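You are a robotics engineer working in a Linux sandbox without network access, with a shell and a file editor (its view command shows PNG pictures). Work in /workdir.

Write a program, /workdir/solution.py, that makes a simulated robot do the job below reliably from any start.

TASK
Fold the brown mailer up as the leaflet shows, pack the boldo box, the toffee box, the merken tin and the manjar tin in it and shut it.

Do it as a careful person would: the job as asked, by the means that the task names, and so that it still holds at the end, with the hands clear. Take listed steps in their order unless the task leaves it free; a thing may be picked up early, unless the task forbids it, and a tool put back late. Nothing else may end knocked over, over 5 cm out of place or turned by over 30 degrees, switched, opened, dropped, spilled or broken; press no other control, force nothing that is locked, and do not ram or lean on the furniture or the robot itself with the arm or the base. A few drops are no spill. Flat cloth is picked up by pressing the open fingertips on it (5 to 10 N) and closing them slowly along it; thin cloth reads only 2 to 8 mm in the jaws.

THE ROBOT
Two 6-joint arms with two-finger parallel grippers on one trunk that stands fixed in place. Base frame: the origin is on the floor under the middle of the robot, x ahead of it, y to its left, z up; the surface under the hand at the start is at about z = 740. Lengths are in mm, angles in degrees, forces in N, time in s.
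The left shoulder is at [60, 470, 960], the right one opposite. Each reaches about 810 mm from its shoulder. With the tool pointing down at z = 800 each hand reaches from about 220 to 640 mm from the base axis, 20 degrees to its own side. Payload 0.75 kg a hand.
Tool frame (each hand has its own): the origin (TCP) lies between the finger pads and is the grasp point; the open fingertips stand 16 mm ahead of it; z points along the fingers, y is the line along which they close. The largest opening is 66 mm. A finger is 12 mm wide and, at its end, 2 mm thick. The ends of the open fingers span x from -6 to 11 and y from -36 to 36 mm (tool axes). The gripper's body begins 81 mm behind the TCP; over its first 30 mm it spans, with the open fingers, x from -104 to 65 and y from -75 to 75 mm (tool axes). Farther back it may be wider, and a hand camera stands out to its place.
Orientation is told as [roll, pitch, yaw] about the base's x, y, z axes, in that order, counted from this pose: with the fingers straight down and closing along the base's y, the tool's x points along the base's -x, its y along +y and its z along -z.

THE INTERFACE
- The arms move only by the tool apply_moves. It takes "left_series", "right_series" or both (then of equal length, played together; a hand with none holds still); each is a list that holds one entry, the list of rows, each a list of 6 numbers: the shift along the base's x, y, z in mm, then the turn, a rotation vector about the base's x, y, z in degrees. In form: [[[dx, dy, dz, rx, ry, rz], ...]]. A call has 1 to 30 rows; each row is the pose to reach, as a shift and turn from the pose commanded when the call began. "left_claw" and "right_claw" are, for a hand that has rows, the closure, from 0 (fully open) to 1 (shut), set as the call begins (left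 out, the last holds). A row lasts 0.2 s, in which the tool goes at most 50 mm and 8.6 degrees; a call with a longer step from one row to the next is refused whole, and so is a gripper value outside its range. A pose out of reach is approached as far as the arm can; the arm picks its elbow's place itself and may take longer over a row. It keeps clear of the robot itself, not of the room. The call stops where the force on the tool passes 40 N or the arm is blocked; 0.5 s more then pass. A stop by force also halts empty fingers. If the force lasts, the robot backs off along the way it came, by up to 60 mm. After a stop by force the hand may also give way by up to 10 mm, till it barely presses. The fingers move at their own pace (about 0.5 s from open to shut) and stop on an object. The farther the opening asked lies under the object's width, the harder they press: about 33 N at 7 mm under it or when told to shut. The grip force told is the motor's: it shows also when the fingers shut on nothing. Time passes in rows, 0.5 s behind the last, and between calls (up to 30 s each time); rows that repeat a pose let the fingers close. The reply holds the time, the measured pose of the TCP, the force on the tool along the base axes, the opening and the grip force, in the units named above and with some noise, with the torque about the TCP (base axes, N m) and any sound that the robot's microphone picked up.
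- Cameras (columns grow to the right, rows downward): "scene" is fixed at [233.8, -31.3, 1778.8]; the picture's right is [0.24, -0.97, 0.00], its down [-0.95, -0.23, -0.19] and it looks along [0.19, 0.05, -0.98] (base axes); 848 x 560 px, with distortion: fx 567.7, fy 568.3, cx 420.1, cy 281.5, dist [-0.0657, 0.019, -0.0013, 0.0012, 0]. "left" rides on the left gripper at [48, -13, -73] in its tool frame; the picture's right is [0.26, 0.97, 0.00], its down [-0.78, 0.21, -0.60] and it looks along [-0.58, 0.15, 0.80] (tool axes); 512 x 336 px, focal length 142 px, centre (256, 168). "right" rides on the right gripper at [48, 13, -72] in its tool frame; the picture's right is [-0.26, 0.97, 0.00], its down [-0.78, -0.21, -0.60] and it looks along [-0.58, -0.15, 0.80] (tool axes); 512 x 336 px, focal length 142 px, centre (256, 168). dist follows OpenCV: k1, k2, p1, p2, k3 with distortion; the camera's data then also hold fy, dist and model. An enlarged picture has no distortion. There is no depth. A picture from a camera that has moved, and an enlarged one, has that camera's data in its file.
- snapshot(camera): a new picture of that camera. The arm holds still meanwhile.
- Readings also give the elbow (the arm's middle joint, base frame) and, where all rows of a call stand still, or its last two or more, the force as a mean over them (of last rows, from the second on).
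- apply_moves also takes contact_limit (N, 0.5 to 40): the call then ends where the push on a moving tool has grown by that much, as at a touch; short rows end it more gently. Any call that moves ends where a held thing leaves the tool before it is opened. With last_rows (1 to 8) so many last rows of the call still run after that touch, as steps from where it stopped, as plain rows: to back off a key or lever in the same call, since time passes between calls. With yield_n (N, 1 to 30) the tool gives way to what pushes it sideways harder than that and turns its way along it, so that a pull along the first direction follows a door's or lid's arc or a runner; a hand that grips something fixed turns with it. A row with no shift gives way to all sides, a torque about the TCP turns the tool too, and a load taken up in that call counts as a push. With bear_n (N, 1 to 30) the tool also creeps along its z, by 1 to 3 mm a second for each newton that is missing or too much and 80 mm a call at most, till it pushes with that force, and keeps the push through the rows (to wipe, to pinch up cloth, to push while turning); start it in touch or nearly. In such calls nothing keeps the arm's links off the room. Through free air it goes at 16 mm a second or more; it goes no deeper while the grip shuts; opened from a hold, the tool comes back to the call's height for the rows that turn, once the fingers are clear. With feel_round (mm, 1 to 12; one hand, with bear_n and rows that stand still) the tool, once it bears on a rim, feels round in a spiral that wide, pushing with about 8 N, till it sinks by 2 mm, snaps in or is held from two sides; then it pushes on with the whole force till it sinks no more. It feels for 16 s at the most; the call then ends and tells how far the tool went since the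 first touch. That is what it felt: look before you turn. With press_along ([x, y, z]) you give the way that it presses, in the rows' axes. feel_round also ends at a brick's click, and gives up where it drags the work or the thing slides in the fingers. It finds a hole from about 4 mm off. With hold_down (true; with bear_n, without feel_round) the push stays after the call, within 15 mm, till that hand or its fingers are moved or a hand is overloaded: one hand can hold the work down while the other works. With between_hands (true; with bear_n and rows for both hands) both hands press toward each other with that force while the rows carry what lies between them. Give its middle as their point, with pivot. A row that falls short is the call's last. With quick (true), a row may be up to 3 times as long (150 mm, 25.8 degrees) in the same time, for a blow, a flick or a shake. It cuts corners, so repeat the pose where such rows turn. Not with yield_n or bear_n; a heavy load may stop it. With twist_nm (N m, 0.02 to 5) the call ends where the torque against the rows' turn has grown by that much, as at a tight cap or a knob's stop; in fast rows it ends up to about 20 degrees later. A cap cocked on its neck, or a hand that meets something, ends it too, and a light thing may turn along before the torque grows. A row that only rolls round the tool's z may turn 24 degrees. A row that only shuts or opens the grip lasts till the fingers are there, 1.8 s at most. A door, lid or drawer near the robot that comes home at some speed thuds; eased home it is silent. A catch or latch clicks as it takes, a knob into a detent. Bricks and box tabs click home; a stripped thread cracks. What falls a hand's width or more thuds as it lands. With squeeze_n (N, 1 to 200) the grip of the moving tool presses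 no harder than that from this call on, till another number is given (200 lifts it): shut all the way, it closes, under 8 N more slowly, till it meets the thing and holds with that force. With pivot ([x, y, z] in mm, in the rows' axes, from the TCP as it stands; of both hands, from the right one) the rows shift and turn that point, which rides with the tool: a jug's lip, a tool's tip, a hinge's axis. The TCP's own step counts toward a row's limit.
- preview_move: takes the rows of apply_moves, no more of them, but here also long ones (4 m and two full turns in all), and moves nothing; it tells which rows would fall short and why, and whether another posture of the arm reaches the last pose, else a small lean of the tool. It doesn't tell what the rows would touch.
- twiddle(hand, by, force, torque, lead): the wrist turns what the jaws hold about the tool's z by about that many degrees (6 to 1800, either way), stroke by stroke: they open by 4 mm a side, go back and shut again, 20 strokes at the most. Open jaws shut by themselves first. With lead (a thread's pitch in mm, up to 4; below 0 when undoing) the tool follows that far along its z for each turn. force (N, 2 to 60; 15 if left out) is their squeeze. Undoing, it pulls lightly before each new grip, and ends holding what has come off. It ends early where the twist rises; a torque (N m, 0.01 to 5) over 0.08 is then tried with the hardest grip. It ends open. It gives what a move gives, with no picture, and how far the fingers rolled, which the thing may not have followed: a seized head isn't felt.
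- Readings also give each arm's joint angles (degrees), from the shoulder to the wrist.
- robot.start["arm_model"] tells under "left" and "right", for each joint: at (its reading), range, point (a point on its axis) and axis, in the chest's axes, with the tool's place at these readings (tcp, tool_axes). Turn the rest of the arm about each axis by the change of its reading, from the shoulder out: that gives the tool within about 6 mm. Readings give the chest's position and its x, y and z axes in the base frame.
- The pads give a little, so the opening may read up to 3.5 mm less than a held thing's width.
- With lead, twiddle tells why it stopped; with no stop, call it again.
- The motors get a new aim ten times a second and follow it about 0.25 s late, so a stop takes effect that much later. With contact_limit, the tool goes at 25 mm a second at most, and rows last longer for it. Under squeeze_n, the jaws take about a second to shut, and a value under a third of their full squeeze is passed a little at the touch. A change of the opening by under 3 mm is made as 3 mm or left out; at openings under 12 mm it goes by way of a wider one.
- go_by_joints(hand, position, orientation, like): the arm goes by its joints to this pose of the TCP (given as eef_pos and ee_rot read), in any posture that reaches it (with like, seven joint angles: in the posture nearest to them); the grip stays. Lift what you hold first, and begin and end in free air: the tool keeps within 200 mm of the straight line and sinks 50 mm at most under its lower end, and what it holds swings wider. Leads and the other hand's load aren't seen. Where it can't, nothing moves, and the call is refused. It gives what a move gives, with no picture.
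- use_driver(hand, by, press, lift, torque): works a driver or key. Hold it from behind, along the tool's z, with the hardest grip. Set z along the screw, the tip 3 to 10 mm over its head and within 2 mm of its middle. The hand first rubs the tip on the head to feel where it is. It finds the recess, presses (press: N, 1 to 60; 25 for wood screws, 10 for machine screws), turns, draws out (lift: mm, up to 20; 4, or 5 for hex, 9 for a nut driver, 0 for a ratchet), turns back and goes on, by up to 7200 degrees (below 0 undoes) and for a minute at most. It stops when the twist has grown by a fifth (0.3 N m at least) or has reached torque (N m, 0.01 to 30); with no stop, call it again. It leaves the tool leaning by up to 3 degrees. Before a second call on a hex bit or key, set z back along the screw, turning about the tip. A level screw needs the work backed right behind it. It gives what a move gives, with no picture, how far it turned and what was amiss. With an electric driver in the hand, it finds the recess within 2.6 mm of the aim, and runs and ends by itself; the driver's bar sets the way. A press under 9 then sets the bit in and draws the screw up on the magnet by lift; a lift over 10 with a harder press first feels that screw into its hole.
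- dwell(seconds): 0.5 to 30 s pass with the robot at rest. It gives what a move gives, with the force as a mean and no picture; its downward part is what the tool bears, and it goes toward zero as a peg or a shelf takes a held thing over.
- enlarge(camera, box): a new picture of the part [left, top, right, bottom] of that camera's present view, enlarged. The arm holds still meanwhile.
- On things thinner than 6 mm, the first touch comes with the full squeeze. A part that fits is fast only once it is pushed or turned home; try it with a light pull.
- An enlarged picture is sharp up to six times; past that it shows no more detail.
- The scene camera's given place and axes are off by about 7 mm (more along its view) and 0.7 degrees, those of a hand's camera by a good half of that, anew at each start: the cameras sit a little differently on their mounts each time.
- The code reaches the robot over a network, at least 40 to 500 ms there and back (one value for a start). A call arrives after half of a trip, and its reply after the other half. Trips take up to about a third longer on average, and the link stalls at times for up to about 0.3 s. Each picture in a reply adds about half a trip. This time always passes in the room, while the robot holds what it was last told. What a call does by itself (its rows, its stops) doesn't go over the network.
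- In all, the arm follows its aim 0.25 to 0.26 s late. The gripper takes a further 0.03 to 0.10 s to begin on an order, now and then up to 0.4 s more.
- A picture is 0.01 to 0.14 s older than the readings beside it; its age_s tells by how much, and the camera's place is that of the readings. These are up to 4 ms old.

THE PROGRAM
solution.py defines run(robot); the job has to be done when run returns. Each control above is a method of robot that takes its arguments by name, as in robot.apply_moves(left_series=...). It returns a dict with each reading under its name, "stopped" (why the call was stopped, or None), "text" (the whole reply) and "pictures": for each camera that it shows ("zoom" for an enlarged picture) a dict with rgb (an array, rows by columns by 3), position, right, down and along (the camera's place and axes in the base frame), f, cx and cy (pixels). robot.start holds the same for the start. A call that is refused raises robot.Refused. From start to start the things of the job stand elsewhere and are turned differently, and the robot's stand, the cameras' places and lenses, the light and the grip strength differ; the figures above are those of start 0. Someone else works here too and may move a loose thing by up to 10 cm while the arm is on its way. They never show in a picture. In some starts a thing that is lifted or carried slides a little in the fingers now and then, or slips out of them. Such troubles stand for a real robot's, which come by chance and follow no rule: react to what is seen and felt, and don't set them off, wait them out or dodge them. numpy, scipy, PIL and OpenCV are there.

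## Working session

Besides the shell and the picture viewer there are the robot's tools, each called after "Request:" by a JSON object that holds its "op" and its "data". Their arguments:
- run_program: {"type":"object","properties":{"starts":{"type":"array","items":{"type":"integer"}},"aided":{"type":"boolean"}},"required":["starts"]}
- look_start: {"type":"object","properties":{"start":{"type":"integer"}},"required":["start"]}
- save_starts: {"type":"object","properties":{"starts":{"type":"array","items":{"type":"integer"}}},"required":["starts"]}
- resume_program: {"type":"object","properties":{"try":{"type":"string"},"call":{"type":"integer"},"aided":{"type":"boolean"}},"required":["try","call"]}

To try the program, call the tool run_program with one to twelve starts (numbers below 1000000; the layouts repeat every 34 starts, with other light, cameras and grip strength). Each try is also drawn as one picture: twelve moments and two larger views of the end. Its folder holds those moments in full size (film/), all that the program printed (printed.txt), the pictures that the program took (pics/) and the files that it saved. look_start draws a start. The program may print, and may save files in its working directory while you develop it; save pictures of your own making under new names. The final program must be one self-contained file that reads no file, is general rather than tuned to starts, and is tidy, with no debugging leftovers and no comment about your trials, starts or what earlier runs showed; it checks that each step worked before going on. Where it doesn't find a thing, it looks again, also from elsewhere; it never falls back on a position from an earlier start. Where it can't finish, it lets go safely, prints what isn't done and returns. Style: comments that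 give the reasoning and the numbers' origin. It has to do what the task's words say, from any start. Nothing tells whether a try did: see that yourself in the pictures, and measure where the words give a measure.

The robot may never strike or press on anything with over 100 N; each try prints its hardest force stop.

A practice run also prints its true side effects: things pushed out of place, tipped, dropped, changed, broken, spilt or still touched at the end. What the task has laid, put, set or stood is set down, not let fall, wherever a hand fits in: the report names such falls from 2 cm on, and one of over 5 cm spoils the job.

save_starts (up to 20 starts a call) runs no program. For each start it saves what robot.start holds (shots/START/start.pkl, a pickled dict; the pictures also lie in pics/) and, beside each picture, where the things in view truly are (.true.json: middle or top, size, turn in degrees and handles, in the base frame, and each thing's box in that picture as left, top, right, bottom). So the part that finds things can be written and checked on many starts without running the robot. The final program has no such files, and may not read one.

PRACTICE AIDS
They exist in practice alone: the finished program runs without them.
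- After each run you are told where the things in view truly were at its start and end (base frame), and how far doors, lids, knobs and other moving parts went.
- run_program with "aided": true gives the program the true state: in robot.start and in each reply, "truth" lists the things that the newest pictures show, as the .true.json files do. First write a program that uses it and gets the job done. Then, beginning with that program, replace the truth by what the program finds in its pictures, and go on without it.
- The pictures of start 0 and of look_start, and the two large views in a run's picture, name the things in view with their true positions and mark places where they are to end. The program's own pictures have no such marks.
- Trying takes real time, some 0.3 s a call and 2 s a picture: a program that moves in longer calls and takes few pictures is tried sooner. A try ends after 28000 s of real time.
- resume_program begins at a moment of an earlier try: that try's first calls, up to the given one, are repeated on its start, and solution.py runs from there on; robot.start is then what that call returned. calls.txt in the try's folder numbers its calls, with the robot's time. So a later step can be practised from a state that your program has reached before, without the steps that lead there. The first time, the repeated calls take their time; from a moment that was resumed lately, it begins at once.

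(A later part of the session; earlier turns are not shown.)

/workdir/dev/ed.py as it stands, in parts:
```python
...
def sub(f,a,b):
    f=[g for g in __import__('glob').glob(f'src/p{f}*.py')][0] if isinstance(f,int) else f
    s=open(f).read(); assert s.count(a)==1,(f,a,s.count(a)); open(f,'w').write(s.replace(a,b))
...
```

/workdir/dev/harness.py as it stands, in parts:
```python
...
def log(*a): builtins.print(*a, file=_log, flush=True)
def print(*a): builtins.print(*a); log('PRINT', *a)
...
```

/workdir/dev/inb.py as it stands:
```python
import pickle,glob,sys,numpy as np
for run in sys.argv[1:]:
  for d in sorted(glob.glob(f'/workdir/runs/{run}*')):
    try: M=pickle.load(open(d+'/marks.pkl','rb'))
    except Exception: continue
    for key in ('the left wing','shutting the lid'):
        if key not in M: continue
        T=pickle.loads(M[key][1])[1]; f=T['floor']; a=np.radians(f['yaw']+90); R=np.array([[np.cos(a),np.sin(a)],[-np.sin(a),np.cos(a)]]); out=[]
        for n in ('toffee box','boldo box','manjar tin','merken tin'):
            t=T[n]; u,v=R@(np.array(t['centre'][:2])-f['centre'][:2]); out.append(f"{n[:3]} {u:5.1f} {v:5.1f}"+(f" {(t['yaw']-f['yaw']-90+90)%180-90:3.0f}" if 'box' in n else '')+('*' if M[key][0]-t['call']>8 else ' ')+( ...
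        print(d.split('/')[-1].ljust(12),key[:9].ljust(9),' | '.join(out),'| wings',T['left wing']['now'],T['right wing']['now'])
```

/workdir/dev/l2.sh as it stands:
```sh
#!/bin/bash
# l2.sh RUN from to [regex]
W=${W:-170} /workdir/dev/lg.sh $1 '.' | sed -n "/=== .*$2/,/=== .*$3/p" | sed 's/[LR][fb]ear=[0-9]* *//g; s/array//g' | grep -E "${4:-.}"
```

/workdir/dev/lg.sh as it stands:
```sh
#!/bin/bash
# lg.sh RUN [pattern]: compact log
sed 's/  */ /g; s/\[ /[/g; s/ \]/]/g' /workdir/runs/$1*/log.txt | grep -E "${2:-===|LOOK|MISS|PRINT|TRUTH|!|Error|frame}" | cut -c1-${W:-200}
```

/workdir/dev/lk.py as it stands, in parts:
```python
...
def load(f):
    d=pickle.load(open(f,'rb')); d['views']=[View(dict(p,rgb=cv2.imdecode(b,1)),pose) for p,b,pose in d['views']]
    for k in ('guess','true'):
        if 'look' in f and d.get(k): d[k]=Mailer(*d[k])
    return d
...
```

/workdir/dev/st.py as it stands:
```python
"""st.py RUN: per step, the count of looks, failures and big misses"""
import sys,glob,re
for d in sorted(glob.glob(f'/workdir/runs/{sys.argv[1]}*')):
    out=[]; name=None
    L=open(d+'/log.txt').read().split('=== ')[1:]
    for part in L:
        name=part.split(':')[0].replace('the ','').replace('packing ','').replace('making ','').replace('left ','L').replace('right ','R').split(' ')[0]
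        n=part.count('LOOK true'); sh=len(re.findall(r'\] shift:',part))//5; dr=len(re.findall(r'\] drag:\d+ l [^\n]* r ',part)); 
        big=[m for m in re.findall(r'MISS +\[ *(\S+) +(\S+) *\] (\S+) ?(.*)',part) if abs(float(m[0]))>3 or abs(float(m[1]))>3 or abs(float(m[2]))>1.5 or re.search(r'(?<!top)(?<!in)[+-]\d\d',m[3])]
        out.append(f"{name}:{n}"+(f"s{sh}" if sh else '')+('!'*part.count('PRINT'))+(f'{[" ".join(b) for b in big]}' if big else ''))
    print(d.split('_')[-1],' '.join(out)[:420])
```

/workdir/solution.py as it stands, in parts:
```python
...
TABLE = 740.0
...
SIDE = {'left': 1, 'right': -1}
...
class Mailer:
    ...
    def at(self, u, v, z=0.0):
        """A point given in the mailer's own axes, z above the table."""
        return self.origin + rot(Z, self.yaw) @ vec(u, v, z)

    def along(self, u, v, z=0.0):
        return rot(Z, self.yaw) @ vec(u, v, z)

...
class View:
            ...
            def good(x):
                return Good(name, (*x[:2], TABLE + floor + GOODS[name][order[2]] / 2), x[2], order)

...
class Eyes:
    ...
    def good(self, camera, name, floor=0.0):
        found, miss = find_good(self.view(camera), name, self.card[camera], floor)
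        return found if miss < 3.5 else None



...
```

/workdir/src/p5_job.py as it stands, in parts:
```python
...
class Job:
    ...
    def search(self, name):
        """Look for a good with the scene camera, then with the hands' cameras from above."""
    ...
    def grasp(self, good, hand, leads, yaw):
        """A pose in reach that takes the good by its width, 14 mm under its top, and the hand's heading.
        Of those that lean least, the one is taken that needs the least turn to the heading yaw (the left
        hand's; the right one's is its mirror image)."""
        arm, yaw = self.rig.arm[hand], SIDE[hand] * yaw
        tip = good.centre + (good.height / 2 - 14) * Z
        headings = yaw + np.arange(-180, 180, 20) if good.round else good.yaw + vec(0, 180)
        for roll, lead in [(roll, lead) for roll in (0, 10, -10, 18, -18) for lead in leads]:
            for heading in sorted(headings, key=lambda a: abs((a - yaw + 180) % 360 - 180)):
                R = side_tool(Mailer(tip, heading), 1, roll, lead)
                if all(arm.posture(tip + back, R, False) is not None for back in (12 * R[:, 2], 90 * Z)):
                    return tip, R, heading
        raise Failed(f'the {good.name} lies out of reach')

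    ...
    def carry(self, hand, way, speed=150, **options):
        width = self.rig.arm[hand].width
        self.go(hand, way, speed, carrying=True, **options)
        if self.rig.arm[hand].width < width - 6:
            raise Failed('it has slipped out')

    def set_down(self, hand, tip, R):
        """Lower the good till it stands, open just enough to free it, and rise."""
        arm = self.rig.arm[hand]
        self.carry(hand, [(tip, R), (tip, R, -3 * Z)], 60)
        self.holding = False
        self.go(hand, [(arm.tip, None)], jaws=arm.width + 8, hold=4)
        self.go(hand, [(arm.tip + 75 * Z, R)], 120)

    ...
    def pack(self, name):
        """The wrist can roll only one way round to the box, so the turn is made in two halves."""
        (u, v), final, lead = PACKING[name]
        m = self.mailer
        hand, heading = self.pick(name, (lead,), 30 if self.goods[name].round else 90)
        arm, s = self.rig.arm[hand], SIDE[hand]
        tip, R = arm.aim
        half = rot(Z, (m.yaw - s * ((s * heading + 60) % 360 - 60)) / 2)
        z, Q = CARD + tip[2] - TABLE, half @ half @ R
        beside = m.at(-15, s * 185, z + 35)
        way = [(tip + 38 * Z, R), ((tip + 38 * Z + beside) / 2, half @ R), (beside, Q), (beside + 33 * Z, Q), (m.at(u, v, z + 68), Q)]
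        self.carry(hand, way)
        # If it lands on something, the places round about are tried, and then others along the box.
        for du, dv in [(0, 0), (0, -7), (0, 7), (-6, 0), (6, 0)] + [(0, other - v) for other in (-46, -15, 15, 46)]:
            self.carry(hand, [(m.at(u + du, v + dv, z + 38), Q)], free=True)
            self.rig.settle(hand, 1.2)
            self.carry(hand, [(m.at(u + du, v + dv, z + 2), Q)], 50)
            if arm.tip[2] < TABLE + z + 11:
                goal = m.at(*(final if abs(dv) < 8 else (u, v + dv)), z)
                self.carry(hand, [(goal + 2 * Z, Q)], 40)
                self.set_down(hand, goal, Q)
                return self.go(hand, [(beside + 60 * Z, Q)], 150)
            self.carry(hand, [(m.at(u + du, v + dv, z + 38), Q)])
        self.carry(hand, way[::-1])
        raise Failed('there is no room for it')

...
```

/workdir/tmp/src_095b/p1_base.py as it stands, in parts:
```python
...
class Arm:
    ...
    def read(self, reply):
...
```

```bash
cd /workdir; cp -r src tmp/src_096; python3 dev/inb.py 096 | grep shutting | cut -c1-140; python3 dev/st.py 096 | cut -c1-300; W=200 dev/l2.sh 096_start17 'packing the toffee' 'the left wing' | cut -c1-170 | grep -v "MISS\|LOOK seen" | head -120
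```

```text
096_start17  shutting  tof   0.2  43.0   1  | bol   4.2  -9.9   1  | man   9.2  44.2  | mer -33.4  22.4 tilt18 | wings 92.3 94.7
096_start26  shutting  tof   1.1  60.0   1  | bol  -0.4  17.0   1  | man  28.6 -42.0  | mer -23.7 -48.2  | wings 92.7 93.2
096_start34  shutting  tof   0.1  60.1   0  | bol  -0.1  18.0   0  | man  25.6 -46.4  | mer -23.4 -45.8  | wings 91.7 89.5
096_start38  shutting  tof   0.1  59.0   1  | bol   1.6  18.0   2  | man  26.4 -45.0  | mer -21.6 -45.3  | wings 92.2 91.9
096_start39  shutting  tof   2.1  60.0   0  | bol   5.9  17.7  -1  | man  24.6 -46.4  | mer -20.5 -48.0  | wings 89.6 93.2
096_start43  shutting  tof   2.0  58.0   0  | bol   1.6  17.0   1  | man  29.5 -44.1  | mer -16.7 -48.4  | wings 91.9 91.8
096_start44  shutting  tof   2.1  61.0  -5  | bol   1.6  17.0  -1  | man  26.4 -45.9  | mer -19.7 -48.3  | wings 94.2 89.3
096_start47  shutting  tof  -0.1  52.0  -1  | bol   4.2   9.9  -1  | man  29.2 -43.5  | mer -17.7 -42.7  | wings 90.0 91.2
096_start48  shutting  tof  -0.9  61.1  -2  | bol   0.7  19.0   0  | man  28.5 -44.0  | mer -21.6 -46.3  | wings 91.7 88.9
096_start49  shutting  tof  -1.9  59.1  -2  | bol   0.6  18.0  -1  | man  28.5 -44.0  | mer -20.7 -48.3  | wings 91.2 89.1
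096_start50  shutting  tof  -1.0  58.0  -2  | bol  -5.0  13.0   4  | man  30.0 -45.0  | mer -18.0 -49.0  | wings 91.9 91.4
096_start8   shutting  tof  -5.9  61.1   1  | bol  -5.7  19.1   1  | man  27.2 -44.5  | mer -22.8 -46.6  | wings 91.6 91.0
start17 room:3 back:4 front:4 Lears:2s1 Rears:1 Lwall:4['-1.3 0.5 0.1 Lfear+3 Lbear-10 Rfear+17 Rbear+12'] Rwall:4['-2.3 0.2 0.1 Lfear+5 Lbear-9 Rfear+17 Rbear+12', '-0.3 -0.7 0.1 Lfear+9 Lbear-5 Ltop-4 Rfear+17 Rbear+14'] toffee:2s1['-0.5 0.3 0.1 Lfear+10 Lbear-5 Ltop-4 Rfear+16 Rbear+11', '-1. 0.2
start26 room:3 back:4 front:4 Lears:2s1 Rears:1 Lwall:4['0.1 -0. -0.2 Lfear+6 Lbear+7 Rfear+11 Rbear+15'] Rwall:4['-1. -0.6 0.0 Lfear+6 Lbear+8 Rfear+12 Rbear+16'] toffee:2s1 boldo:1 manjar:1 merken:1 Lwing:1['-0.8 -0.7 0.0 Lfear+9 Lbear+7 Rbear-5 Rout+10 Rtop-33'] Rwing:1 tuck:1['-0.3 -0.1 0.0 Lfea
start34 room:3 back:4 front:4 Lears:2s1 Rears:1 Lwall:4['-1.4 1.1 -0.2 f+4 Lfear+8 Lbear+10 Ltop-3 Rfear+9 Rbear+9'] Rwall:4['-1.7 0.5 0.0 f+3 Lfear+8 Lbear+10 Rfear+6 Rbear+5', '-1.4 0.8 -0.0 Lfear+8 Lbear+11', '-1.2 0.6 -0.2 f+4 Lfear+8 Lbear+11 Ltop-4 Rfear-3 Rbear+11 Rtop-16'] toffee:2s1['-1. 0.
start38 room:4 back:4 front:4 Lears:2s1 Rears:1 Lwall:4['-0.8 0.9 -0.2 Lfear+9 Lbear+7 Rfear+13 Rbear+6'] Rwall:4['-0.6 0.3 0.0 Lfear+7 Lbear+8 Rfear+14 Rtop-3', '0.6 0.8 0.2 Lfear+7 Lbear+9 Rfear+23 Rbear+15 Rout+8 Rtop-17'] toffee:2s1['0.3 0.2 0.3 Lfear+11 Lbear+12 Lin-3 Rfear+23 Rbear+15 Rout+9 R
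start39 room:3 back:4 front:5 Lears:2s1 Rears:1 Lwall:4['0.2 0.7 0.1 Lfear+10 Lbear+11'] Rwall:4['-0.4 -0.2 0.2 Lfear+11 Lbear+11 Rtop+4 Rin-4', '-0.3 -0.1 0.2 Lfear+11 Lbear+11 Rin-4', '-0.2 0.1 0.1 Lfear+10 Lbear+9 Rin-4'] toffee:2s1 boldo:1 manjar:1 merken:1 Lwing:1['0.2 0.1 0.3 f+3 Lfear+10 Lbea
start43 room:3 back:4 front:4 Lears:2s1 Rears:1 Lwall:5s1 Rwall:4 toffee:2s1 boldo:1 manjar:1 merken:1 Lwing:1 Rwing:1 tuck:1 shutting:1 end:0!
start44 room:3 back:4 front:4 Lears:2 Rears:1 Lwall:4 Rwall:4['-2.1 0. 0.1 f+3 Lfear+9 Lbear+10', '-1.1 0. 0.1 Lfear+9 Lbear+12 Rbear+14 Rout+6 Rtop-14'] toffee:1['-1.3 -0.9 0.1 Lfear+8 Lbear+11 Rbear+14 Rout+3 Rtop-13'] boldo:1['-1.8 -0.7 0.1 f+3 Lfear+8 Lbear+9 Rbear+15 Rtop-13'] manjar:1['-0.6 -0
start47 room:3 back:4 front:4 Lears:2s1 Rears:1 Lwall:4['-1.4 0.6 -0.1 Lfear+4 Rfear+20 Rbear+18'] Rwall:4['-1.7 -0. -0.0 Rfear+20 Rbear+20', '-0.9 0.2 -0.0 Lfear+6 Rfear+18 Rbear+14 Rout+4 Rtop-16'] toffee:2s1['-1.8 0.4 -0.2 Lfear+6 Lbear+3 Rfear+18 Rbear+14 Rtop-15', '-1.6 -0.2 -0.2 Lfear+5 Rfear+
start48 room:3 back:4 front:4 Lears:2s1 Rears:1 Lwall:4['-1.2 0.8 -0.1 f+3 Lfear+8 Lbear-10 Rfear+4'] Rwall:4['-0.9 0.5 -0.0 Lfear+7 Lbear-10 Rin-7', '-0.6 0.6 0.1 Lfear+8 Lbear-12 Rtop+4 Rin-4', '-0.8 0.2 0.1 f+4 Lfear+8 Lbear-11 Rtop+4 Rin-4', '0.1 0.8 0.1 Lfear+11 Lbear-11 Ltop-4 Rbear+17 Rtop-7'
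start49 room:3 back:5 front:4 Lears:2s1 Rears:1 Lwall:4 Rwall:4['-1.4 0.6 0.1 Ltop-3 Rfear-6 Rbear+17 Rtop-11'] toffee:2s1['-2.6 0.7 0.0 Ltop-4 Rfear-6 Rbear+16 Rtop-11', '-1.4 0.5 -0.1 Ltop-3 Rfear-6 Rbear+16 Rtop-13'] boldo:1['-1.1 1.3 -0.1 f+3 Lbear+3 Rfear-5 Rbear+16 Rtop-14'] manjar:1['-1.1 0.3
start50 room:3 back:4 front:5! Lears:2s1 Rears:1 Lwall:4['-0.9 0. 0.0 Lfear+9 Lbear+7 Rfear+3 Rbear+10'] Rwall:4['-1. -0. 0.1 Lfear+8 Lbear+8 Rbear+10 Rin-4', '-0.8 -0. 0.0 Lfear+8 Lbear+11 Rbear+18 Rtop-10'] toffee:2s1['-0.5 -0.4 0.1 Lfear+8 Lbear+11 Rbear+17 Rtop-11', '-0.8 -0. -0.1 Lfear+7 Lbear+
start8 room:3 back:4 front:4 Lears:2s1 Rears:1 Lwall:4['-1.9 0.3 -0.1 Lfear+7 Lbear+10 Rfear+7'] Rwall:4['-1.3 0. 0.0 Lfear+9 Lbear+11', '-1.4 0.7 -0.1 Lfear+9 Lbear+11', '-1.4 -0.1 -0.0 f+4 Lfear+9 Lbear+12 Lin-3 Rtop+3', '-0.6 -0.2 0.4 Lfear+9 Lbear+11 Rbear+15 Rtop-12'] toffee:2s1['-1.3 -0.6 0.1 
=== packing the toffee box: call 619, t 0, real 1088
[622] shift:1250 r [-56.9 -37.1 77.5] e [-1.9 -1.5 0.5] F [0 -1 4] w24 
[623] shift:1251 r [-55.1 -29.8 36.1] e [0.6 0.2 -1.3] F [-8 -10 4] w24 
[624] shift:1254 r [-55. -28.1 36.2] e [0.8 1.9 -1.1] F [-4 -6 4] w2 
[625] shift:1255 r [-41.8 -36.9 38.4] e [-1.1 1.7 1.] F [-10 -12 2] w2 
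[626] shift:1256 r [-41.2 -40.2 36.5] e [-0.4 -1.5 -0.9] F [10 15 -6] w2 
[627] shift:1256 r [-37.3 -38. 39.4] e [3.4 0.7 2.] F [0 0 -6] w2 
[628] shift:1256 r [-39.7 -39.7 37.5] e [1. -1. 0.1] F [7 8 -3] w2 
[629] release:1211 r [-39.9 -39.6 37.5] e [0.8 -0.9 0.1] F [-4 -6 3] w2 
[630] release:1212 r [-41.3 -39.2 37.3] e [-1.4 0.4 -0.2] F [4 7 -4] w24 
[631] release:1213 r [-40.5 -53.3 125.3] e [-0.9 -1.5 -1.1] F [4 6 -7] w24 
[636] LOOK true tilt 0 [408. -1.] 0.2 f=90 b=89 Lout=90 Ltop=83 Lin=96 Rout=90 Rtop=81 Rin=98
[639] pick:1100 l [42.4 366.4 78.1] e [-1.7 0.9 0.1] F [2 -1 4] w66 
[640] GOOD toffee box hand (([448.2, 365.2, 751.]), 10, (0, 1, 2)) miss 1.5 true [450.4 368.4 751.] -172 tilt 0 
[641] pick:1110 l [41.1 367.1 42.6] e [-1.2 1.4 2.6] F [2 0 5] w66 
[642] pick:1111 l [41.7 364.6 4.4] e [-0.6 -1.1 -3.6] F [0 0 4] w66 
[643] pick:1113 l [41.8 364.1 3.8] e [-0.5 -1.6 -4.2] F [1 -1 4] w0 
[644] pick:1117 l [42. 363.1 -0.2] e [0.2 -1. -4.] F [1 -1 5] w66 
[645] pick:1118 l [42.6 362.7 72.2] e [0.3 -3. -5.8] F [1 -1 -8] w66 
[647] pick:1100 l [41.5 365.4 76.8] e [-0.8 -0.3 -1.2] F [2 0 5] w66 
[648] GOOD toffee box hand (([498. , 304.1, 751.]), 9, (0, 1, 2)) miss 2.3 true [500.9 307.9 751.] -172 tilt 0 
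[650] pick:1100 l [90.9 305.5 78.2] e [-1. 1.1 0.2] F [2 -1 5] w66 
[651] GOOD toffee box hand (([498.7, 304.7, 751.]), 8, (0, 1, 2)) miss 1.4 true [500.9 307.9 751.] -172 tilt 0 
[652] pick:1110 l [92.6 304.2 39.3] e [0.1 -0.8 -0.7] F [2 -1 5] w66 
[653] pick:1111 l [91.9 305.3 7.1] e [-0.6 0.3 -0.9] F [1 -1 4] w66 
[654] pick:1113 l [92.2 305.7 6.2] e [-0.3 0.7 -1.8] F [3 -1 6] w39 
[655] pack:1171 l [-1.5 39.7 79.] e [-1.5 1.7 0.2] F [-10 13 1] w39 
[656] pack:1174 l [-0. 39.9 49.9] e [-0. 1.9 1.1] F [0 -1 4] w39 
[657] pack:1175 l [-1.3 37.6 48.] e [-1.3 -0.4 -0.8] F [-10 13 2] w39 
[658] pack:1175 l [0.2 36.4 49.] e [0.2 -1.6 0.2] F [-10 12 1] w39 
[659] pack:1175 l [-0.6 38.8 47.1] e [-0.6 0.8 -1.7] F [10 -14 -7] w39 
[660] pack:1176 l [-0.2 39. 13.3] e [-0.2 1. 0.5] F [0 0 4] w39 
[661] pack:1179 l [-0.2 39.1 13.] e [-0.2 1.1 0.2] F [0 0 5] w39 
[662] set_down:1130 l [-0.2 39.1 10.7] e [-0.2 1.1 -0.1] F [-2 3 7] w39 
[663] set_down:1132 l [0.3 40. 9.5] e [0.5 0.9 -1.2] F [8 -10 -7] w47 
[664] set_down:1133 l [1.5 40. 83.3] e [1.2 0. -1.2] F [1 -1 -7] w47 
[665] pack:1181 l [-15.1 185.9 105.2] e [-0.1 0.9 -0.6] F [9 -10 -3] w47 
[670] LOOK true tilt 0 [408. -1.] 0.2 f=90 b=89 Lout=90 Ltop=83 Lin=96 Rout=90 Rtop=81 Rin=98
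=== packing the boldo box: call 670, t 0, real 1136
[673] pick:1100 l [131.8 425.1 84.7] e [-2.4 -0.3 -1.3] F [2 1 4] w66 
[674] GOOD boldo box hand (([539.7, 428.3, 755.]), 162, (0, 1, 2)) miss 1.3 true [538.9 431.2 755.] 162 tilt 0 
[675] pick:1110 l [134.9 428.1 47.5] e [0.9 -0.7 -0.5] F [1 -1 4] w66 
[676] pick:1111 l [133.2 428.3 16.3] e [-0.8 -0.5 0.3] F [1 0 5] w66 
[677] pick:1113 l [133.3 428.4 15.7] e [-0.6 -0.3 -0.3] F [6 -1 6] w40 
[679] pack:1171 l [-0.9 -16.4 88.2] e [-0.9 3.6 1.4] F [-11 17 -1] w40 
[680] pack:1174 l [-0.3 -17.1 59.4] e [-0.3 2.9 2.6] F [2 -2 4] w40 
[681] pack:1175 l [0.9 -20.3 56.1] e [0.9 -0.3 -0.7] F [-12 20 1] w40 
[682] pack:1176 l [-1.2 -20.7 22.5] e [-1.2 -0.7 1.7] F [0 -2 7] w40 
[683] pack:1179 l [-2.2 5.2 22.6] e [-2.2 -2.8 1.8] F [12 -18 -5] w40 
[684] set_down:1130 l [-2.3 5.1 22.3] e [-2.3 -2.9 3.5] F [-9 12 11] w40 
[685] set_down:1132 l [-1. 4.1 22.] e [1.3 -1. -0.2] F [1 0 -6] w48 
[686] set_down:1133 l [-0.9 3.7 95.3] e [0.1 -0.4 -1.7] F [2 -2 -7] w48 
[687] pack:1181 l [-15.4 184.3 112.] e [-0.4 -0.7 -1.8] F [10 -9 -4] w48 
[692] LOOK true tilt 0 [406.8 22.5] 0.8 f=91 b=89 Lout=90 Ltop=83 Lin=96 Rout=89 Rtop=81 Rin=98
[695] LOOK true tilt 0 [406.8 22.5] 0.8 f=91 b=89 Lout=90 Ltop=83 Lin=96 Rout=89 Rtop=81 Rin=98
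=== packing the manjar tin: call 695, t 0, real 1165
[698] shift:1250 r [-52.6 -37.1 77.1] e [1.3 -1.6 0.2] F [2 1 4] w24 
[699] shift:1251 r [-56.7 -27.9 37.4] e [-1.5 2.1 0.1] F [-8 -13 3] w24 
[700] shift:1254 r [-56.1 -27.5 37.5] e [-0.9 2.5 0.1] F [-8 -10 4] w2 
[701] shift:1255 r [-56.4 -51.8 37.6] e [-2.4 0.1 0.3] F [11 15 -4] w2 
[702] shift:1256 r [-54.6 -51.1 37.6] e [-0.6 0.7 0.3] F [-7 -8 2] w2 
[703] shift:1256 r [-54.5 -51.1 37.3] e [-0.5 0.7 -0.] F [-9 -12 4] w2 
[704] shift:1256 r [-53.2 -51.4 37.8] e [0.8 0.5 0.4] F [-10 -13 3] w2 
[705] release:1211 r [-53.1 -52.7 37.1] e [0.9 -0.8 -0.3] F [10 15 -4] w2 
[706] release:1212 r [-51.5 -55.9 35.8] e [1.6 -3.1 -1.3] F [10 13 -4] w24 
[707] release:1213 r [-47.3 -71.5 122.2] e [1.3 -3. -2.6] F [2 3 -8] w24 
[712] LOOK true tilt 0 [408.6 -2.5] 0.5 f=91 b=89 Lout=90 Ltop=83 Lin=96 Rout=90 Rtop=81 Rin=98
[715] pick:1100 r [66. -363. 85.2] e [-2. 0.6 -0.8] F [2 2 5] w66 
[716] GOOD manjar tin hand (([476.7, -364.4, 755.]), 132, (0, 1, 2)) miss 1.5 true [478.7 -366.3 755.] 58 tilt 0 
[717] pick:1110 r [65.9 -364.3 46.9] e [1.2 -1.2 -1.1] F [3 0 5] w66 
[718] pick:1111 r [64.4 -363.1 18.6] e [-0.2 -0.1 2.6] F [2 1 4] w66 
[719] pick:1113 r [64.8 -362.6 18.1] e [0.2 0.4 2.1] F [2 3 7] w49 
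[720] pack:1171 r [9.3 -45.8 84.4] e [-0.7 0.2 -2.4] F [-6 -12 1] w49 
[721] pack:1174 r [9.1 -46.4 55.7] e [-0.9 -0.4 -1.1] F [0 2 4] w49 
[722] pack:1175 r [10.6 -45.1 57.5] e [0.6 0.9 0.7] F [-8 -12 2] w49 
[723] pack:1175 r [9.1 -46.8 54.3] e [-0.9 -0.9 -2.5] F [11 15 -7] w49 
[724] pack:1175 r [11.3 -45. 58.2] e [1.3 1.1 1.4] F [1 2 -8] w49 
[725] pack:1176 r [15.6 -43.6 39.8] e [5.6 2.5 19.] F [-4 -7 19] w50 
[726] pack:1182 r [9.4 -46.2 56.2] e [-0.6 -0.2 -0.6] F [1 1 -10] w49 
[727] pack:1174 r [9.4 -53.9 56.3] e [-0.6 -0.9 -0.5] F [9 16 -7] w49 
[728] pack:1176 r [12.7 -51.6 37.] e [2.7 1.4 16.2] F [-8 -10 18] w50 
[729] pack:1182 r [12.5 -51.9 59.6] e [2.5 1.1 2.8] F [1 1 -8] w50 
[730] pack:1174 r [10.3 -37. 58.5] e [0.3 2. 1.7] F [-8 -13 1] w50 
[731] pack:1175 r [7.7 -41.9 54.1] e [-2.2 -2.9 -2.7] F [1 3 1] w50 
[732] pack:1175 r [10.6 -40.2 56.3] e [0.6 -1.2 -0.5] F [-5 -8 1] w50 
[733] pack:1175 r [12.6 -37.1 58.1] e [2.5 1.9 1.3] F [-1 0 0] w50 
[734] pack:1176 r [11.6 -38.4 35.8] e [1.6 0.6 15.] F [-7 -10 18] w49 
[735] pack:1182 r [10. -36.9 56.5] e [-0. 2.1 -0.3] F [2 0 -9] w49 
[736] pack:1174 r [3.4 -46.4 56.7] e [-0.6 -0.4 -0.1] F [9 15 -7] w49 
[737] pack:1176 r [7.3 -42.5 34.8] e [3.3 3.5 14.] F [-5 -7 18] w49 
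[738] pack:1182 r [4.1 -46. 57.] e [0.1 0. 0.2] F [2 3 -10] w49 
[739] pack:1174 r [15.3 -45.2 56.4] e [-0.7 0.8 -0.4] F [-8 -12 2] w49 
[740] pack:1176 r [19.2 -45.2 34.2] e [3.2 0.8 13.4] F [-8 -10 17] w50 
[741] pack:1182 r [18.1 -44.1 59.] e [2.1 1.9 2.2] F [5 6 -8] w50 
[742] pack:1174 r [8.6 -46.1 57.5] e [-1.4 -0.1 0.7] F [11 16 -7] w50 
[743] pack:1175 r [9.7 -45.4 57.6] e [-0.3 0.6 0.8] F [8 14 -5] w50 
[744] pack:1176 r [13.8 -44.6 33.7] e [3.8 1.4 12.9] F [-6 -8 18] w50 
[745] pack:1182 r [10.6 -48.3 55.5] e [0.7 -2.2 -1.3] F [1 3 -9] w50 
[746] pack:1174 r [9.3 -15.5 57.6] e [-0.7 -0.5 0.8] F [-8 -14 2] w50 
[747] pack:1176 r [13.3 -12.1 33.5] e [3.3 3. 12.7] F [-7 -9 17] w49 
[748] pack:1182 r [13.3 -13.5 57.2] e [3.3 1.6 0.4] F [4 7 -9] w49 
[749] pack:1174 r [12.1 14.5 56.3] e [2.1 -0.5 -0.5] F [-9 -15 1] w49 
[750] pack:1175 r [11.8 13.3 55.9] e [1.8 -1.7 -0.9] F [11 18 -7] w49 
[751] pack:1175 r [10.4 15.1 57.1] e [0.4 0.1 0.3] F [11 21 -6] w49 
[752] pack:1176 r [11. 17. 34.] e [0.9 2. 13.2] F [-8 -13 15] w49 
[753] pack:1182 r [9.1 17.9 58.1] e [-0.9 2.9 1.3] F [3 6 -9] w49 
[754] pack:1174 r [8.6 49.3 57.3] e [-1.4 3.3 0.5] F [-11 -20 1] w49 
[755] pack:1175 r [9.1 45.5 55.1] e [-0.9 -0.5 -1.7] F [14 27 -7] w49 
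[756] pack:1175 r [9.1 46.2 59.] e [-0.9 0.2 2.2] F [5 12 -7] w49 
[757] pack:1175 r [11.9 45.3 59.4] e [1.9 -0.7 2.6] F [-3 -7 2] w49 
[758] pack:1176 r [10.3 45.7 26.3] e [0.3 -0.3 5.5] F [-7 -12 11] w49 
[759] pack:1179 r [10.5 45.9 26.4] e [0.5 -0.1 5.6] F [-7 -11 11] w49 
[760] set_down:1130 r [11.1 46.6 26.2] e [1.1 0.6 7.4] F [-9 -17 15] w49 
[761] set_down:1132 r [10.3 50. 29.9] e [-0.8 3.4 3.7] F [0 -1 -4] w57 
[762] set_down:1133 r [10. 49.8 102.3] e [-0.3 -0.2 -2.6] F [3 4 -7] w57 
[763] pack:1181 r [-12.7 -184.3 111.4] e [2.3 0.8 -2.4] F [6 9 -5] w57 
[768] LOOK true tilt 0 [410.9 -0.1] 0.6 f=91 b=89 Lout=90 Ltop=83 Lin=96 Rout=90 Rtop=81 Rin=98
=== packing the merken tin: call 768, t 0, real 1237
[771] pick:1100 r [122.6 -455.6 86.] e [-0.6 1. -0.] F [1 0 4] w66 
[772] GOOD merken tin hand (([537.8, -452.8, 755.]), 201, (0, 1, 2)) miss 1.2 true [538.5 -454.8 755.] 108 tilt 0 
```

```bash
cd /workdir; W=220 dev/l2.sh 096_start50 'the front wall' 'the left ears' | cut -c1-220 | head -32; W=200 dev/l2.sh 096_start47 'packing the boldo' 'packing the manjar' 'pack|set_down|LOOK true' | cut -c1-120;  grep -h "pack:1176" runs/096*/log.txt | awk '{print $0}' | sed 's/  */ /g' | cut -c1-90 | awk 'NR%1==0' | head -60 | awk '{printf "%s |", substr($0, index($0,"e ["))} NR%4==0 {print ""}'
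```

```text
=== the front wall: call 288, t 0, real 478
[291] drag:1230 l [-2.9 178.9 15.8] e [-2.7 1.2 0.8] F [1 0 4] w0 
[294] drag:1230 r [26.6 -179.9 13.8] e [-3.6 -1.5 -1.2] F [2 1 5] w0 
[295] drag:1231 l [0.7 179.1 2.5] e [0.8 1. -2.3] F [1 0 9] w0 r [31.1 -177. 3.4] e [1.2 0.9 -1.4] F [3 5 13] w0 
 ![296] stopped in row 4 (left hand): the force on the tool passed its limit at 40 N (the readings are from after the stop); the commanded pose is now the measured one
[296] drag:1233 l [11.1 177.3 2.8] e [0. 0. 0.] F [6 -4 1] w1 r [43.5 -178.4 3.6] e [0. 0. 0.] F [9 5 0] w0 
PRINT moving the mailer: the move was stopped: stopped in row 4 (left hand): the force on the tool passed its limit at 40 N (the readings are from after the stop); the commanded pose is now the measured one; looking agai
[297] let_go:1057 l [11. 177.4 2.8] e [-0.1 0.1 0.] F [6 -4 1] w0 
[298] let_go:1058 l [10.7 177.5 2.9] e [-0.3 0.2 0.1] F [5 -3 -2] w16 
[299] let_go:1059 l [6.8 187.6 88.7] e [-3.4 1.7 -3.2] F [0 -1 -8] w16 
[301] let_go:1057 r [37.4 -178.4 3.8] e [-4.4 0.4 0.2] F [8 7 -4] w0 
[302] let_go:1058 r [37.1 -178.2 4.] e [-4.6 0.6 0.3] F [3 2 1] w16 
[303] let_go:1059 r [30.8 -187.6 90.6] e [-8. 0.5 -2.3] F [0 1 -9] w16 
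[309] LOOK true tilt 0 [309.4 29.4] -8.6 b=77 
[309] LOOK seen [309.3 29.3] -8.6 f=2 b=76 tuck=2 (share 0.99, 0.9 s)
 MISS [-0.1 -0.] -0.1 
[312] drag:1230 l [-1.7 180.2 15.1] e [-1.4 2.4 0.1] F [2 -1 4] w0 
[315] drag:1230 r [-2. -178.7 13.7] e [-2.1 -0.4 -1.3] F [2 1 5] w0 
[316] drag:1231 l [-1.1 178.5 2.6] e [-1.1 0.7 -2.2] F [2 -1 9] w0 r [0.5 -179.3 3.5] e [0.3 -1.4 -1.3] F [5 5 12] w0 
[317] drag:1233 l [79.2 175. 2.2] e [1. -0.4 -0.4] F [-13 6 16] w0 r [77.3 -182.6 2.9] e [1.1 -2. -0.6] F [-11 -4 11] w0 
[318] drag:1239 l [81. 202. 91.5] e [1.2 -3.3 -0.7] F [2 -1 -8] w0 r [77.4 -213.3 92.2] e [0.2 -0.8 -0.7] F [8 7 -6] w0 
[325] LOOK true tilt 0 [386.5 13.8] -9.3 b=75 
[325] LOOK seen [385.2 13.4] -9.3 f=2 b=75 tuck=3 -2 (share 0.96, 0.8 s)
 MISS [-1.4 -0.3] -0.1 
[328] pin:1192 r [-50.1 -61.2 14.6] e [-0.3 -1.2 -0.4] F [-5 -8 4] w0 
[329] pin:1193 r [-50.3 -61.5 4.2] e [-0.6 -1.5 -1.] F [0 -2 16] w0 
[331] lift_edge:1290 l [-82.6 120.2 43.] e [-2.3 2.3 -1.6] F [1 0 5] w66 
[332] lift_edge:1293 l [-79.3 122. 14.9] e [0.6 -0.9 0.3] F [1 -1 4] w66 
[333] lift_edge:1294 l [-80.6 117.7 3.8] e [-0.7 -0.5 -0.8] F [-5 11 7] w66 
[334] lift_edge:1296 l [-80.1 117.6 4.2] e [-0.2 -0.7 -0.4] F [1 7 -8] w66 
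[335] lift_edge:1297 l [-80. 115.9 16.4] e [-0.2 -1. -0.7] F [3 5 -9] w66 
[336] lift_edge:1304 l [-80. 97.4 39.7] e [-0.5 -2.7 0.5] F [-5 7 1] w66 
=== packing the boldo box: call 661, t 0, real 1215
[669] pack:1171 l [-1.3 -20.8 86.5] e [-1.3 -0.8 -0.3] F [-12 19 1] w40 
[670] pack:1174 l [0.4 -20.1 56.7] e [0.4 -0.1 -0.1] F [2 -3 4] w40 
[671] pack:1176 l [-0.9 -20.5 20.4] e [-0.9 -0.5 -0.4] F [0 0 6] w40 
[672] pack:1179 l [-1.6 5.5 21.8] e [-1.6 -2.6 1.] F [12 -19 -6] w40 
[673] set_down:1130 l [-1.8 5.1 20.2] e [-1.8 -2.9 1.4] F [3 -7 8] w40 
[674] set_down:1132 l [-0.1 4.3 22.7] e [1.7 -0.8 2.5] F [4 -5 -5] w48 
[675] set_down:1133 l [-0.9 2.6 96.6] e [-0.8 -1.7 -1.1] F [0 -1 -7] w48 
[676] pack:1181 l [-15.6 184.1 113.4] e [-0.6 -0.9 -0.4] F [9 -10 -4] w48 
[681] LOOK true tilt 0 [405.3 12.6] -1.0 f=89 b=89 Lout=90 Ltop=83 Lin=96 Rout=90 Rtop=83 Rin=96
=== packing the manjar tin: call 681, t 0, real 1241
e [-0.2 1. 0.5] F [0 0 4] w39  |e [-1.2 -0.7 1.7] F [ 0 -2 7] w40  |e [ 5.6 2.5 19. ] F [-4 -7 19] w50  |e [ 2.7 1.4 16.2] F [ -8 -10 18] w50  |
e [ 1.6 0.6 15. ] F [ -7 -10 18] w49  |e [ 3.3 3.5 14. ] F [-5 -7 18] w49  |e [ 3.2 0.8 13.4] F [ -8 -10 17] w50  |e [ 3.8 1.4 12.9] F [-6 -8 18] w50  |
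e [ 3.3 3. 12.7] F [-7 -9 17] w49  |e [ 0.9 2. 13.2] F [ -8 -13 15] w49  |e [ 0.3 -0.3 5.5] F [ -7 -12 11] w49  |e [ 3.9 5. 13.5] F [-5 -6 18] w41  |
e [ 0.7 0.2 12.5] F [ 1 1 14] w40  |e [ 1.1 2.7 12.8] F [-4 -6 18] w40  |e [ 0.8 1.6 12. ] F [ 0 -1 16] w40  |e [ 2. 1.3 11.8] F [ 1 0 17] w40  |
e [-1.1 1.3 11.2] F [-4 -5 18] w40  |e [ 1.3 2.2 11.2] F [-1 0 16] w40  |e [ 2.4 0.7 11.2] F [ 6 9 17] w40  |e [-1. 2.1 3.2] F [-1 -1 4] w39  |
e [-0.9 0.8 0. ] F [ 2 -3 6] w40  |e [-0.5 -0.5 0.2] F [-2 -3 4] w49  |e [-2.8 -1.6 -0.8] F [3 3 7] w40  |e [-0.6 1.6 -0.7] F [ 1 -1 5] w39  |
e [0.4 0.4 0.5] F [ 2 -3 3] w40  |e [-0.9 -1.4 0.5] F [-2 -5 4] w49  |e [-1.8 1.1 -0.5] F [2 2 4] w41  |e [0.6 0.8 0.2] F [ 1 -2 4] w39  |
e [ 0.7 -0.7 2.3] F [ 3 -5 5] w40  |e [-0.5 -0.7 1.3] F [-2 -3 5] w49  |e [-1.8 0.9 0.8] F [1 1 3] w40  |e [-0.4 -0.4 0.6] F [0 0 4] w39  |
e [ 1. -0.4 0.9] F [ 3 -5 4] w40  |e [ 0.1 -0. 4.7] F [-7 -7 12] w49  |e [-0.8 -0.8 0. ] F [2 2 4] w40  |e [ 1. -0.1 1.9] F [ 2 -2 3] w39  |
e [ 1.2 -0.6 0. ] F [ 2 -4 4] w40  |e [ 0.4 -1.7 0.4] F [-3 -2 5] w49  |e [-1.1 -0.4 -0.6] F [1 2 4] w40  |e [1. 0.1 4.2] F [ 0 -1 8] w39  |
e [ 0.7 1.1 -0.3] F [-5 8 6] w40  |e [-0.6 1.2 1.6] F [0 1 6] w49  |e [ 1.6 -0.9 -0.9] F [0 1 4] w40  |e [1.3 1.4 0.8] F [ 2 -2 4] w39  |
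e [-0.9 -0.5 -0.4] F [0 0 6] w40  |e [ 6.3 4.7 24.1] F [-10 -15 25] w49  |e [0.1 2. 7.6] F [-3 -3 11] w49  |e [-2.7 2.8 4. ] F [1 3 9] w40  |
e [0.7 0.6 2.1] F [ 1 -2 4] w39  |e [-0.6 -0.4 -0.3] F [-1 2 5] w40  |e [-0.5 -1.8 -0.2] F [-1 -1 4] w49  |e [ 1.2 -0.4 1.5] F [3 3 4] w40  |
e [-0.1 1.6 -0.8] F [-6 8 8] w39  |e [-0.8 1.2 1.4] F [ 1 -1 3] w40  |e [-0.3 -1.5 0.1] F [0 1 3] w48  |e [-1.9 0. 0.2] F [1 2 4] w40  |
e [-0.5 -1.1 2.1] F [ 1 -1 4] w39  |e [-0.8 1.2 -0.1] F [0 0 4] w40  |e [0.1 1.1 3.4] F [0 2 4] w48  |e [-0.6 -0.9 0. ] F [0 1 3] w41  |
```

```bash
cd /workdir; cat > dev/bs.py <<'EOF'
import glob,re,sys,pickle,numpy as np
for d in sorted(sum([glob.glob(f'/workdir/runs/{r}*') for r in sys.argv[1:]],[])):
    L=open(d+'/log.txt').read()
    if '=== packing the manjar' not in L: continue
    a,b=L.split('=== packing the boldo'); b=b.split('=== ')[0]
    num=lambda s:[float(x) for x in re.findall(r'-?\d+\.?\d*',s)]
    pos=lambda s:num(re.search(r'tilt \S+ (\[.*?\] \S+)',s)[1])
    before=[l for l in (a+b.split('] pick:')[0]).split('\n') if 'LOOK true' in l][-1]; after=[l for l in b.split('] set_down')[-1].split('\n') if 'LOOK true' in l][0]
    P=[l for l in b.split('\n') if re.search(r'\] (pack|set_down|pick):',l)]; k=[i for i,l in enumerate(P) if 'set_down' in l][0]; g=[l for l in P if 'pick' in l][-1]
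    f=lambda l:(lambda n:f'z{n[2]:5.1f} e{n[5]:4.1f} F{n[8]:3.0f}')(num(l.split(' ',2)[2]))
    M=pickle.load(open(d+'/marks.pkl','rb')); T=pickle.loads(M['packing the manjar tin'][1])[1]; fl=T['floor']; an=np.radians(fl['yaw']+90); R=np.array([[np.cos(an),np.sin(an)],[-np.sin(an),np.cos(an)]])
    print(d[-11:].ljust(12),'dy %5.1f'%(pos(after)[1]-pos(before)[1]),'| grip',f(g)[:6],'| low',f(P[k-2]),'| slid',f(P[k-1]),'| set',f(P[k]),'| tof, bol v',*[round((R@(np.array(T[n]['centre'][:2])-fl['centre'][:2]))[1]) for n in ('toffee box','boldo box')])
EOF
python3 dev/bs.py 094 095 096
```

```text
094_start11  dy   2.2 | grip z 15.0 | low z 20.3 e-0.5 F  4 | slid z 21.4 e 0.6 F -6 | set z 19.8 e 1.0 F  8 | tof, bol v 61 11
094_start18  dy   2.5 | grip z 14.1 | low z 18.9 e-1.9 F  4 | slid z 21.0 e 0.2 F -5 | set z 18.4 e-0.4 F  7 | tof, bol v 61 10
094_start21  dy   1.3 | grip z 15.4 | low z 22.6 e 1.8 F  5 | slid z 22.5 e 1.7 F -7 | set z 20.1 e 1.3 F  6 | tof, bol v 62 12
094_start24  dy   6.7 | grip z 15.0 | low z 21.0 e 0.2 F  4 | slid z 20.7 e-0.1 F -6 | set z 18.3 e-0.5 F  9 | tof, bol v 57 8
094_start27  dy   6.8 | grip z 14.5 | low z 20.7 e-0.1 F  4 | slid z 21.8 e 1.0 F -7 | set z 20.6 e 1.8 F  7 | tof, bol v 58 7
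094_start28  dy   4.5 | grip z 16.2 | low z 22.6 e 1.8 F  3 | slid z 22.3 e 1.5 F -6 | set z 19.3 e 0.5 F  6 | tof, bol v 61 14
094_start29  dy   0.9 | grip z 14.9 | low z 21.8 e 1.0 F  5 | slid z 23.0 e 2.2 F -6 | set z 22.0 e 3.2 F  8 | tof, bol v 62 13
/094_start6  dy   6.1 | grip z 14.6 | low z 19.7 e-1.1 F  5 | slid z 19.7 e-1.1 F -6 | set z 19.3 e 0.5 F  8 | tof, bol v 59 8
/094_start7  dy   5.9 | grip z 15.7 | low z 22.1 e 1.3 F  6 | slid z 23.3 e 2.5 F -5 | set z 22.3 e 3.5 F  8 | tof, bol v 58 6
/095_start1  dy  17.2 | grip z 17.0 | low z 22.8 e 2.0 F  7 | slid z 23.2 e 2.4 F -5 | set z 22.3 e 3.5 F 10 | tof, bol v 48 -3
095_start12  dy   8.7 | grip z 12.5 | low z 20.9 e 0.1 F  5 | slid z 21.3 e 0.5 F -6 | set z 20.6 e 1.8 F  9 | tof, bol v 56 9
095_start17  dy   4.5 | grip z 13.9 | low z 19.8 e-1.0 F  6 | slid z 20.1 e-0.7 F -6 | set z 19.6 e 0.8 F  8 | tof, bol v 60 9
095_start19  dy   5.0 | grip z 17.0 | low z 25.0 e 4.2 F  8 | slid z 24.1 e 3.3 F -4 | set z 24.0 e 5.2 F 10 | tof, bol v 59 7
/095_start2  dy   5.1 | grip z 15.5 | low z 20.2 e-0.6 F  4 | slid z 20.6 e-0.2 F -5 | set z 19.6 e 0.8 F  6 | tof, bol v 60 11
095_start26  dy   5.9 | grip z 15.2 | low z 22.2 e 1.4 F  5 | slid z 22.1 e 1.3 F -6 | set z 20.3 e 1.5 F  6 | tof, bol v 60 12
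/095_start3  dy  11.0 | grip z 14.9 | low z 19.8 e-1.0 F  6 | slid z 19.7 e-1.1 F -6 | set z 19.2 e 0.4 F  9 | tof, bol v 55 7
095_start30  dy   7.0 | grip z 13.6 | low z 21.5 e 0.7 F  3 | slid z 22.2 e 1.4 F -6 | set z 21.1 e 2.3 F  8 | tof, bol v 60 7
095_start31  dy   5.5 | grip z 14.3 | low z 21.3 e 0.5 F  4 | slid z 22.6 e 1.8 F -5 | set z 21.3 e 2.5 F  7 | tof, bol v 61 13
095_start32  dy   1.1 | grip z 14.4 | low z 21.0 e 0.2 F  4 | slid z 22.0 e 1.2 F -6 | set z 20.7 e 1.9 F  8 | tof, bol v 60 10
095_start34  dy   1.5 | grip z 14.8 | low z 22.9 e 2.1 F  4 | slid z 22.7 e 1.9 F -6 | set z 21.3 e 2.5 F  7 | tof, bol v 64 15
/095_start8  dy   8.1 | grip z 14.1 | low z 21.5 e 0.7 F  3 | slid z 23.7 e 2.9 F -6 | set z 22.4 e 3.6 F  7 | tof, bol v 56 2
096_start17  dy  23.5 | grip z 15.7 | low z 22.5 e 1.7 F  7 | slid z 22.6 e 1.8 F -5 | set z 22.3 e 3.5 F 11 | tof, bol v 42 -15
096_start26  dy   4.4 | grip z 15.2 | low z 20.8 e 0.0 F  6 | slid z 21.3 e 0.5 F -6 | set z 20.6 e 1.8 F 10 | tof, bol v 57 7
096_start34  dy   2.6 | grip z 14.9 | low z 21.3 e 0.5 F  3 | slid z 21.7 e 0.9 F -6 | set z 21.2 e 2.4 F  6 | tof, bol v 58 8
096_start38  dy   5.6 | grip z 16.3 | low z 23.1 e 2.3 F  5 | slid z 22.7 e 1.9 F -5 | set z 21.9 e 3.1 F 10 | tof, bol v 52 3
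096_start39  dy   6.9 | grip z 15.8 | low z 21.7 e 0.9 F  4 | slid z 21.8 e 1.0 F -6 | set z 20.2 e 1.4 F  8 | tof, bol v 51 2
096_start43  dy   4.0 | grip z 13.8 | low z 20.8 e 0.0 F  4 | slid z 22.9 e 2.1 F -5 | set z 20.6 e 1.8 F  7 | tof, bol v 51 0
096_start44  dy   0.9 | grip z 16.5 | low z 20.5 e-0.3 F  6 | slid z 21.9 e 1.1 F -5 | set z 20.9 e 2.1 F  9 | tof, bol v 58 6
096_start47  dy  14.4 | grip z 14.8 | low z 20.4 e-0.4 F  6 | slid z 21.8 e 1.0 F -6 | set z 20.2 e 1.4 F  8 | tof, bol v 47 -6
096_start48  dy   1.0 | grip z 15.1 | low z 20.5 e-0.3 F  5 | slid z 20.5 e-0.3 F -6 | set z 19.8 e 1.0 F  9 | tof, bol v 58 7
096_start49  dy   7.0 | grip z 14.6 | low z 22.2 e 1.4 F  3 | slid z 23.5 e 2.7 F -6 | set z 22.1 e 3.3 F  6 | tof, bol v 53 4
096_start50  dy   3.1 | grip z 15.7 | low z 20.7 e-0.1 F  4 | slid z 22.0 e 1.2 F -6 | set z 21.5 e 2.7 F  6 | tof, bol v 56 8
/096_start8  dy   2.5 | grip z 15.2 | low z 20.2 e-0.6 F  3 | slid z 22.8 e 2.0 F -5 | set z 19.6 e 0.8 F  7 | tof, bol v 56 5
```

```bash
cd /workdir/dev; cat > /tmp/e1.py <<'EOF'
exec(open('/workdir/dev/ed.py').read())
sub(5, """            self.carry(hand, [(m.at(u + du, v + dv, z + 2), Q)], 50)
            if arm.tip[2] < TABLE + z + 11:
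                goal = m.at(*(final if abs(dv) < 8 else (u, v + dv)), z)
                self.carry(hand, [(goal + 2 * Z, Q)], 40)
                self.set_down(hand, goal, Q)
""", """            self.carry(hand, [(m.at(u + du, v + dv, z), Q), (None, None, -2 * Z)], 50, hold=1)
            felt = arm.tip[2] - TABLE - z
            if felt < 11:
                # It is slid 4 mm above where it was felt to stand; on the floor it would drag the box along.
                goal, lift = m.at(*(final if abs(dv) < 8 else (u, v + dv)), z), (felt + 4) * Z
                self.carry(hand, [(m.at(u + du, v + dv, z) + lift, Q), (goal + lift, Q)], 40)
                self.set_down(hand, goal, Q)
""")
sub(5, '''        """A pose in reach that takes the good by its width, 14 mm under its top, and the hand's heading.
        Of those that lean least, the one is taken that needs the least turn to the heading yaw (the left
        hand's; the right one's is its mirror image)."""
        arm, yaw = self.rig.arm[hand], SIDE[hand] * yaw
        tip = good.centre + (good.height / 2 - 14) * Z
''', '''        """A pose in reach that takes the good by its width, and the hand's heading. Of those that lean
        least, the one is taken that needs the least turn to the heading yaw (the left hand's; the right
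        one's is its mirror image)."""
        arm, yaw = self.rig.arm[hand], SIDE[hand] * yaw
        depth = 20 if good.name == 'boldo box' else 14      # its fingers have to push the lower toffee box
        tip = good.centre + (good.height / 2 - depth) * Z
''')
EOF
python3 /tmp/e1.py; grep -n "tip + 32 \* Z\|tip + 70 \* Z" ../src/p5_job.py; python3 mk.py TRUST=True STOP="'the left wing'" resume="096_start17:packing the toffee" LIMIT=900; cp ../solution.py /tmp/s17.py; python3 mk.py TRUST=True; FULL=1 timeout 300 python3 dry.py 17 | grep -E "pack|pick|put|The|Not"; cp /tmp/s17.py ../solution.py
```

```text
192:            self.rig.approach(hand, [(tip + 90 * Z, R), (tip + 70 * Z, R)], OPEN)
202:            self.go(hand, [(tip + 32 * Z, Q)], 120, free=True)
210:            self.go(hand, [(tip + 70 * Z, None)])
resume 096_start17 call 619 packing the toffee box
The mailer is folded, packed and shut.
   pack:1172 l {'d405/left wing': 4}
```

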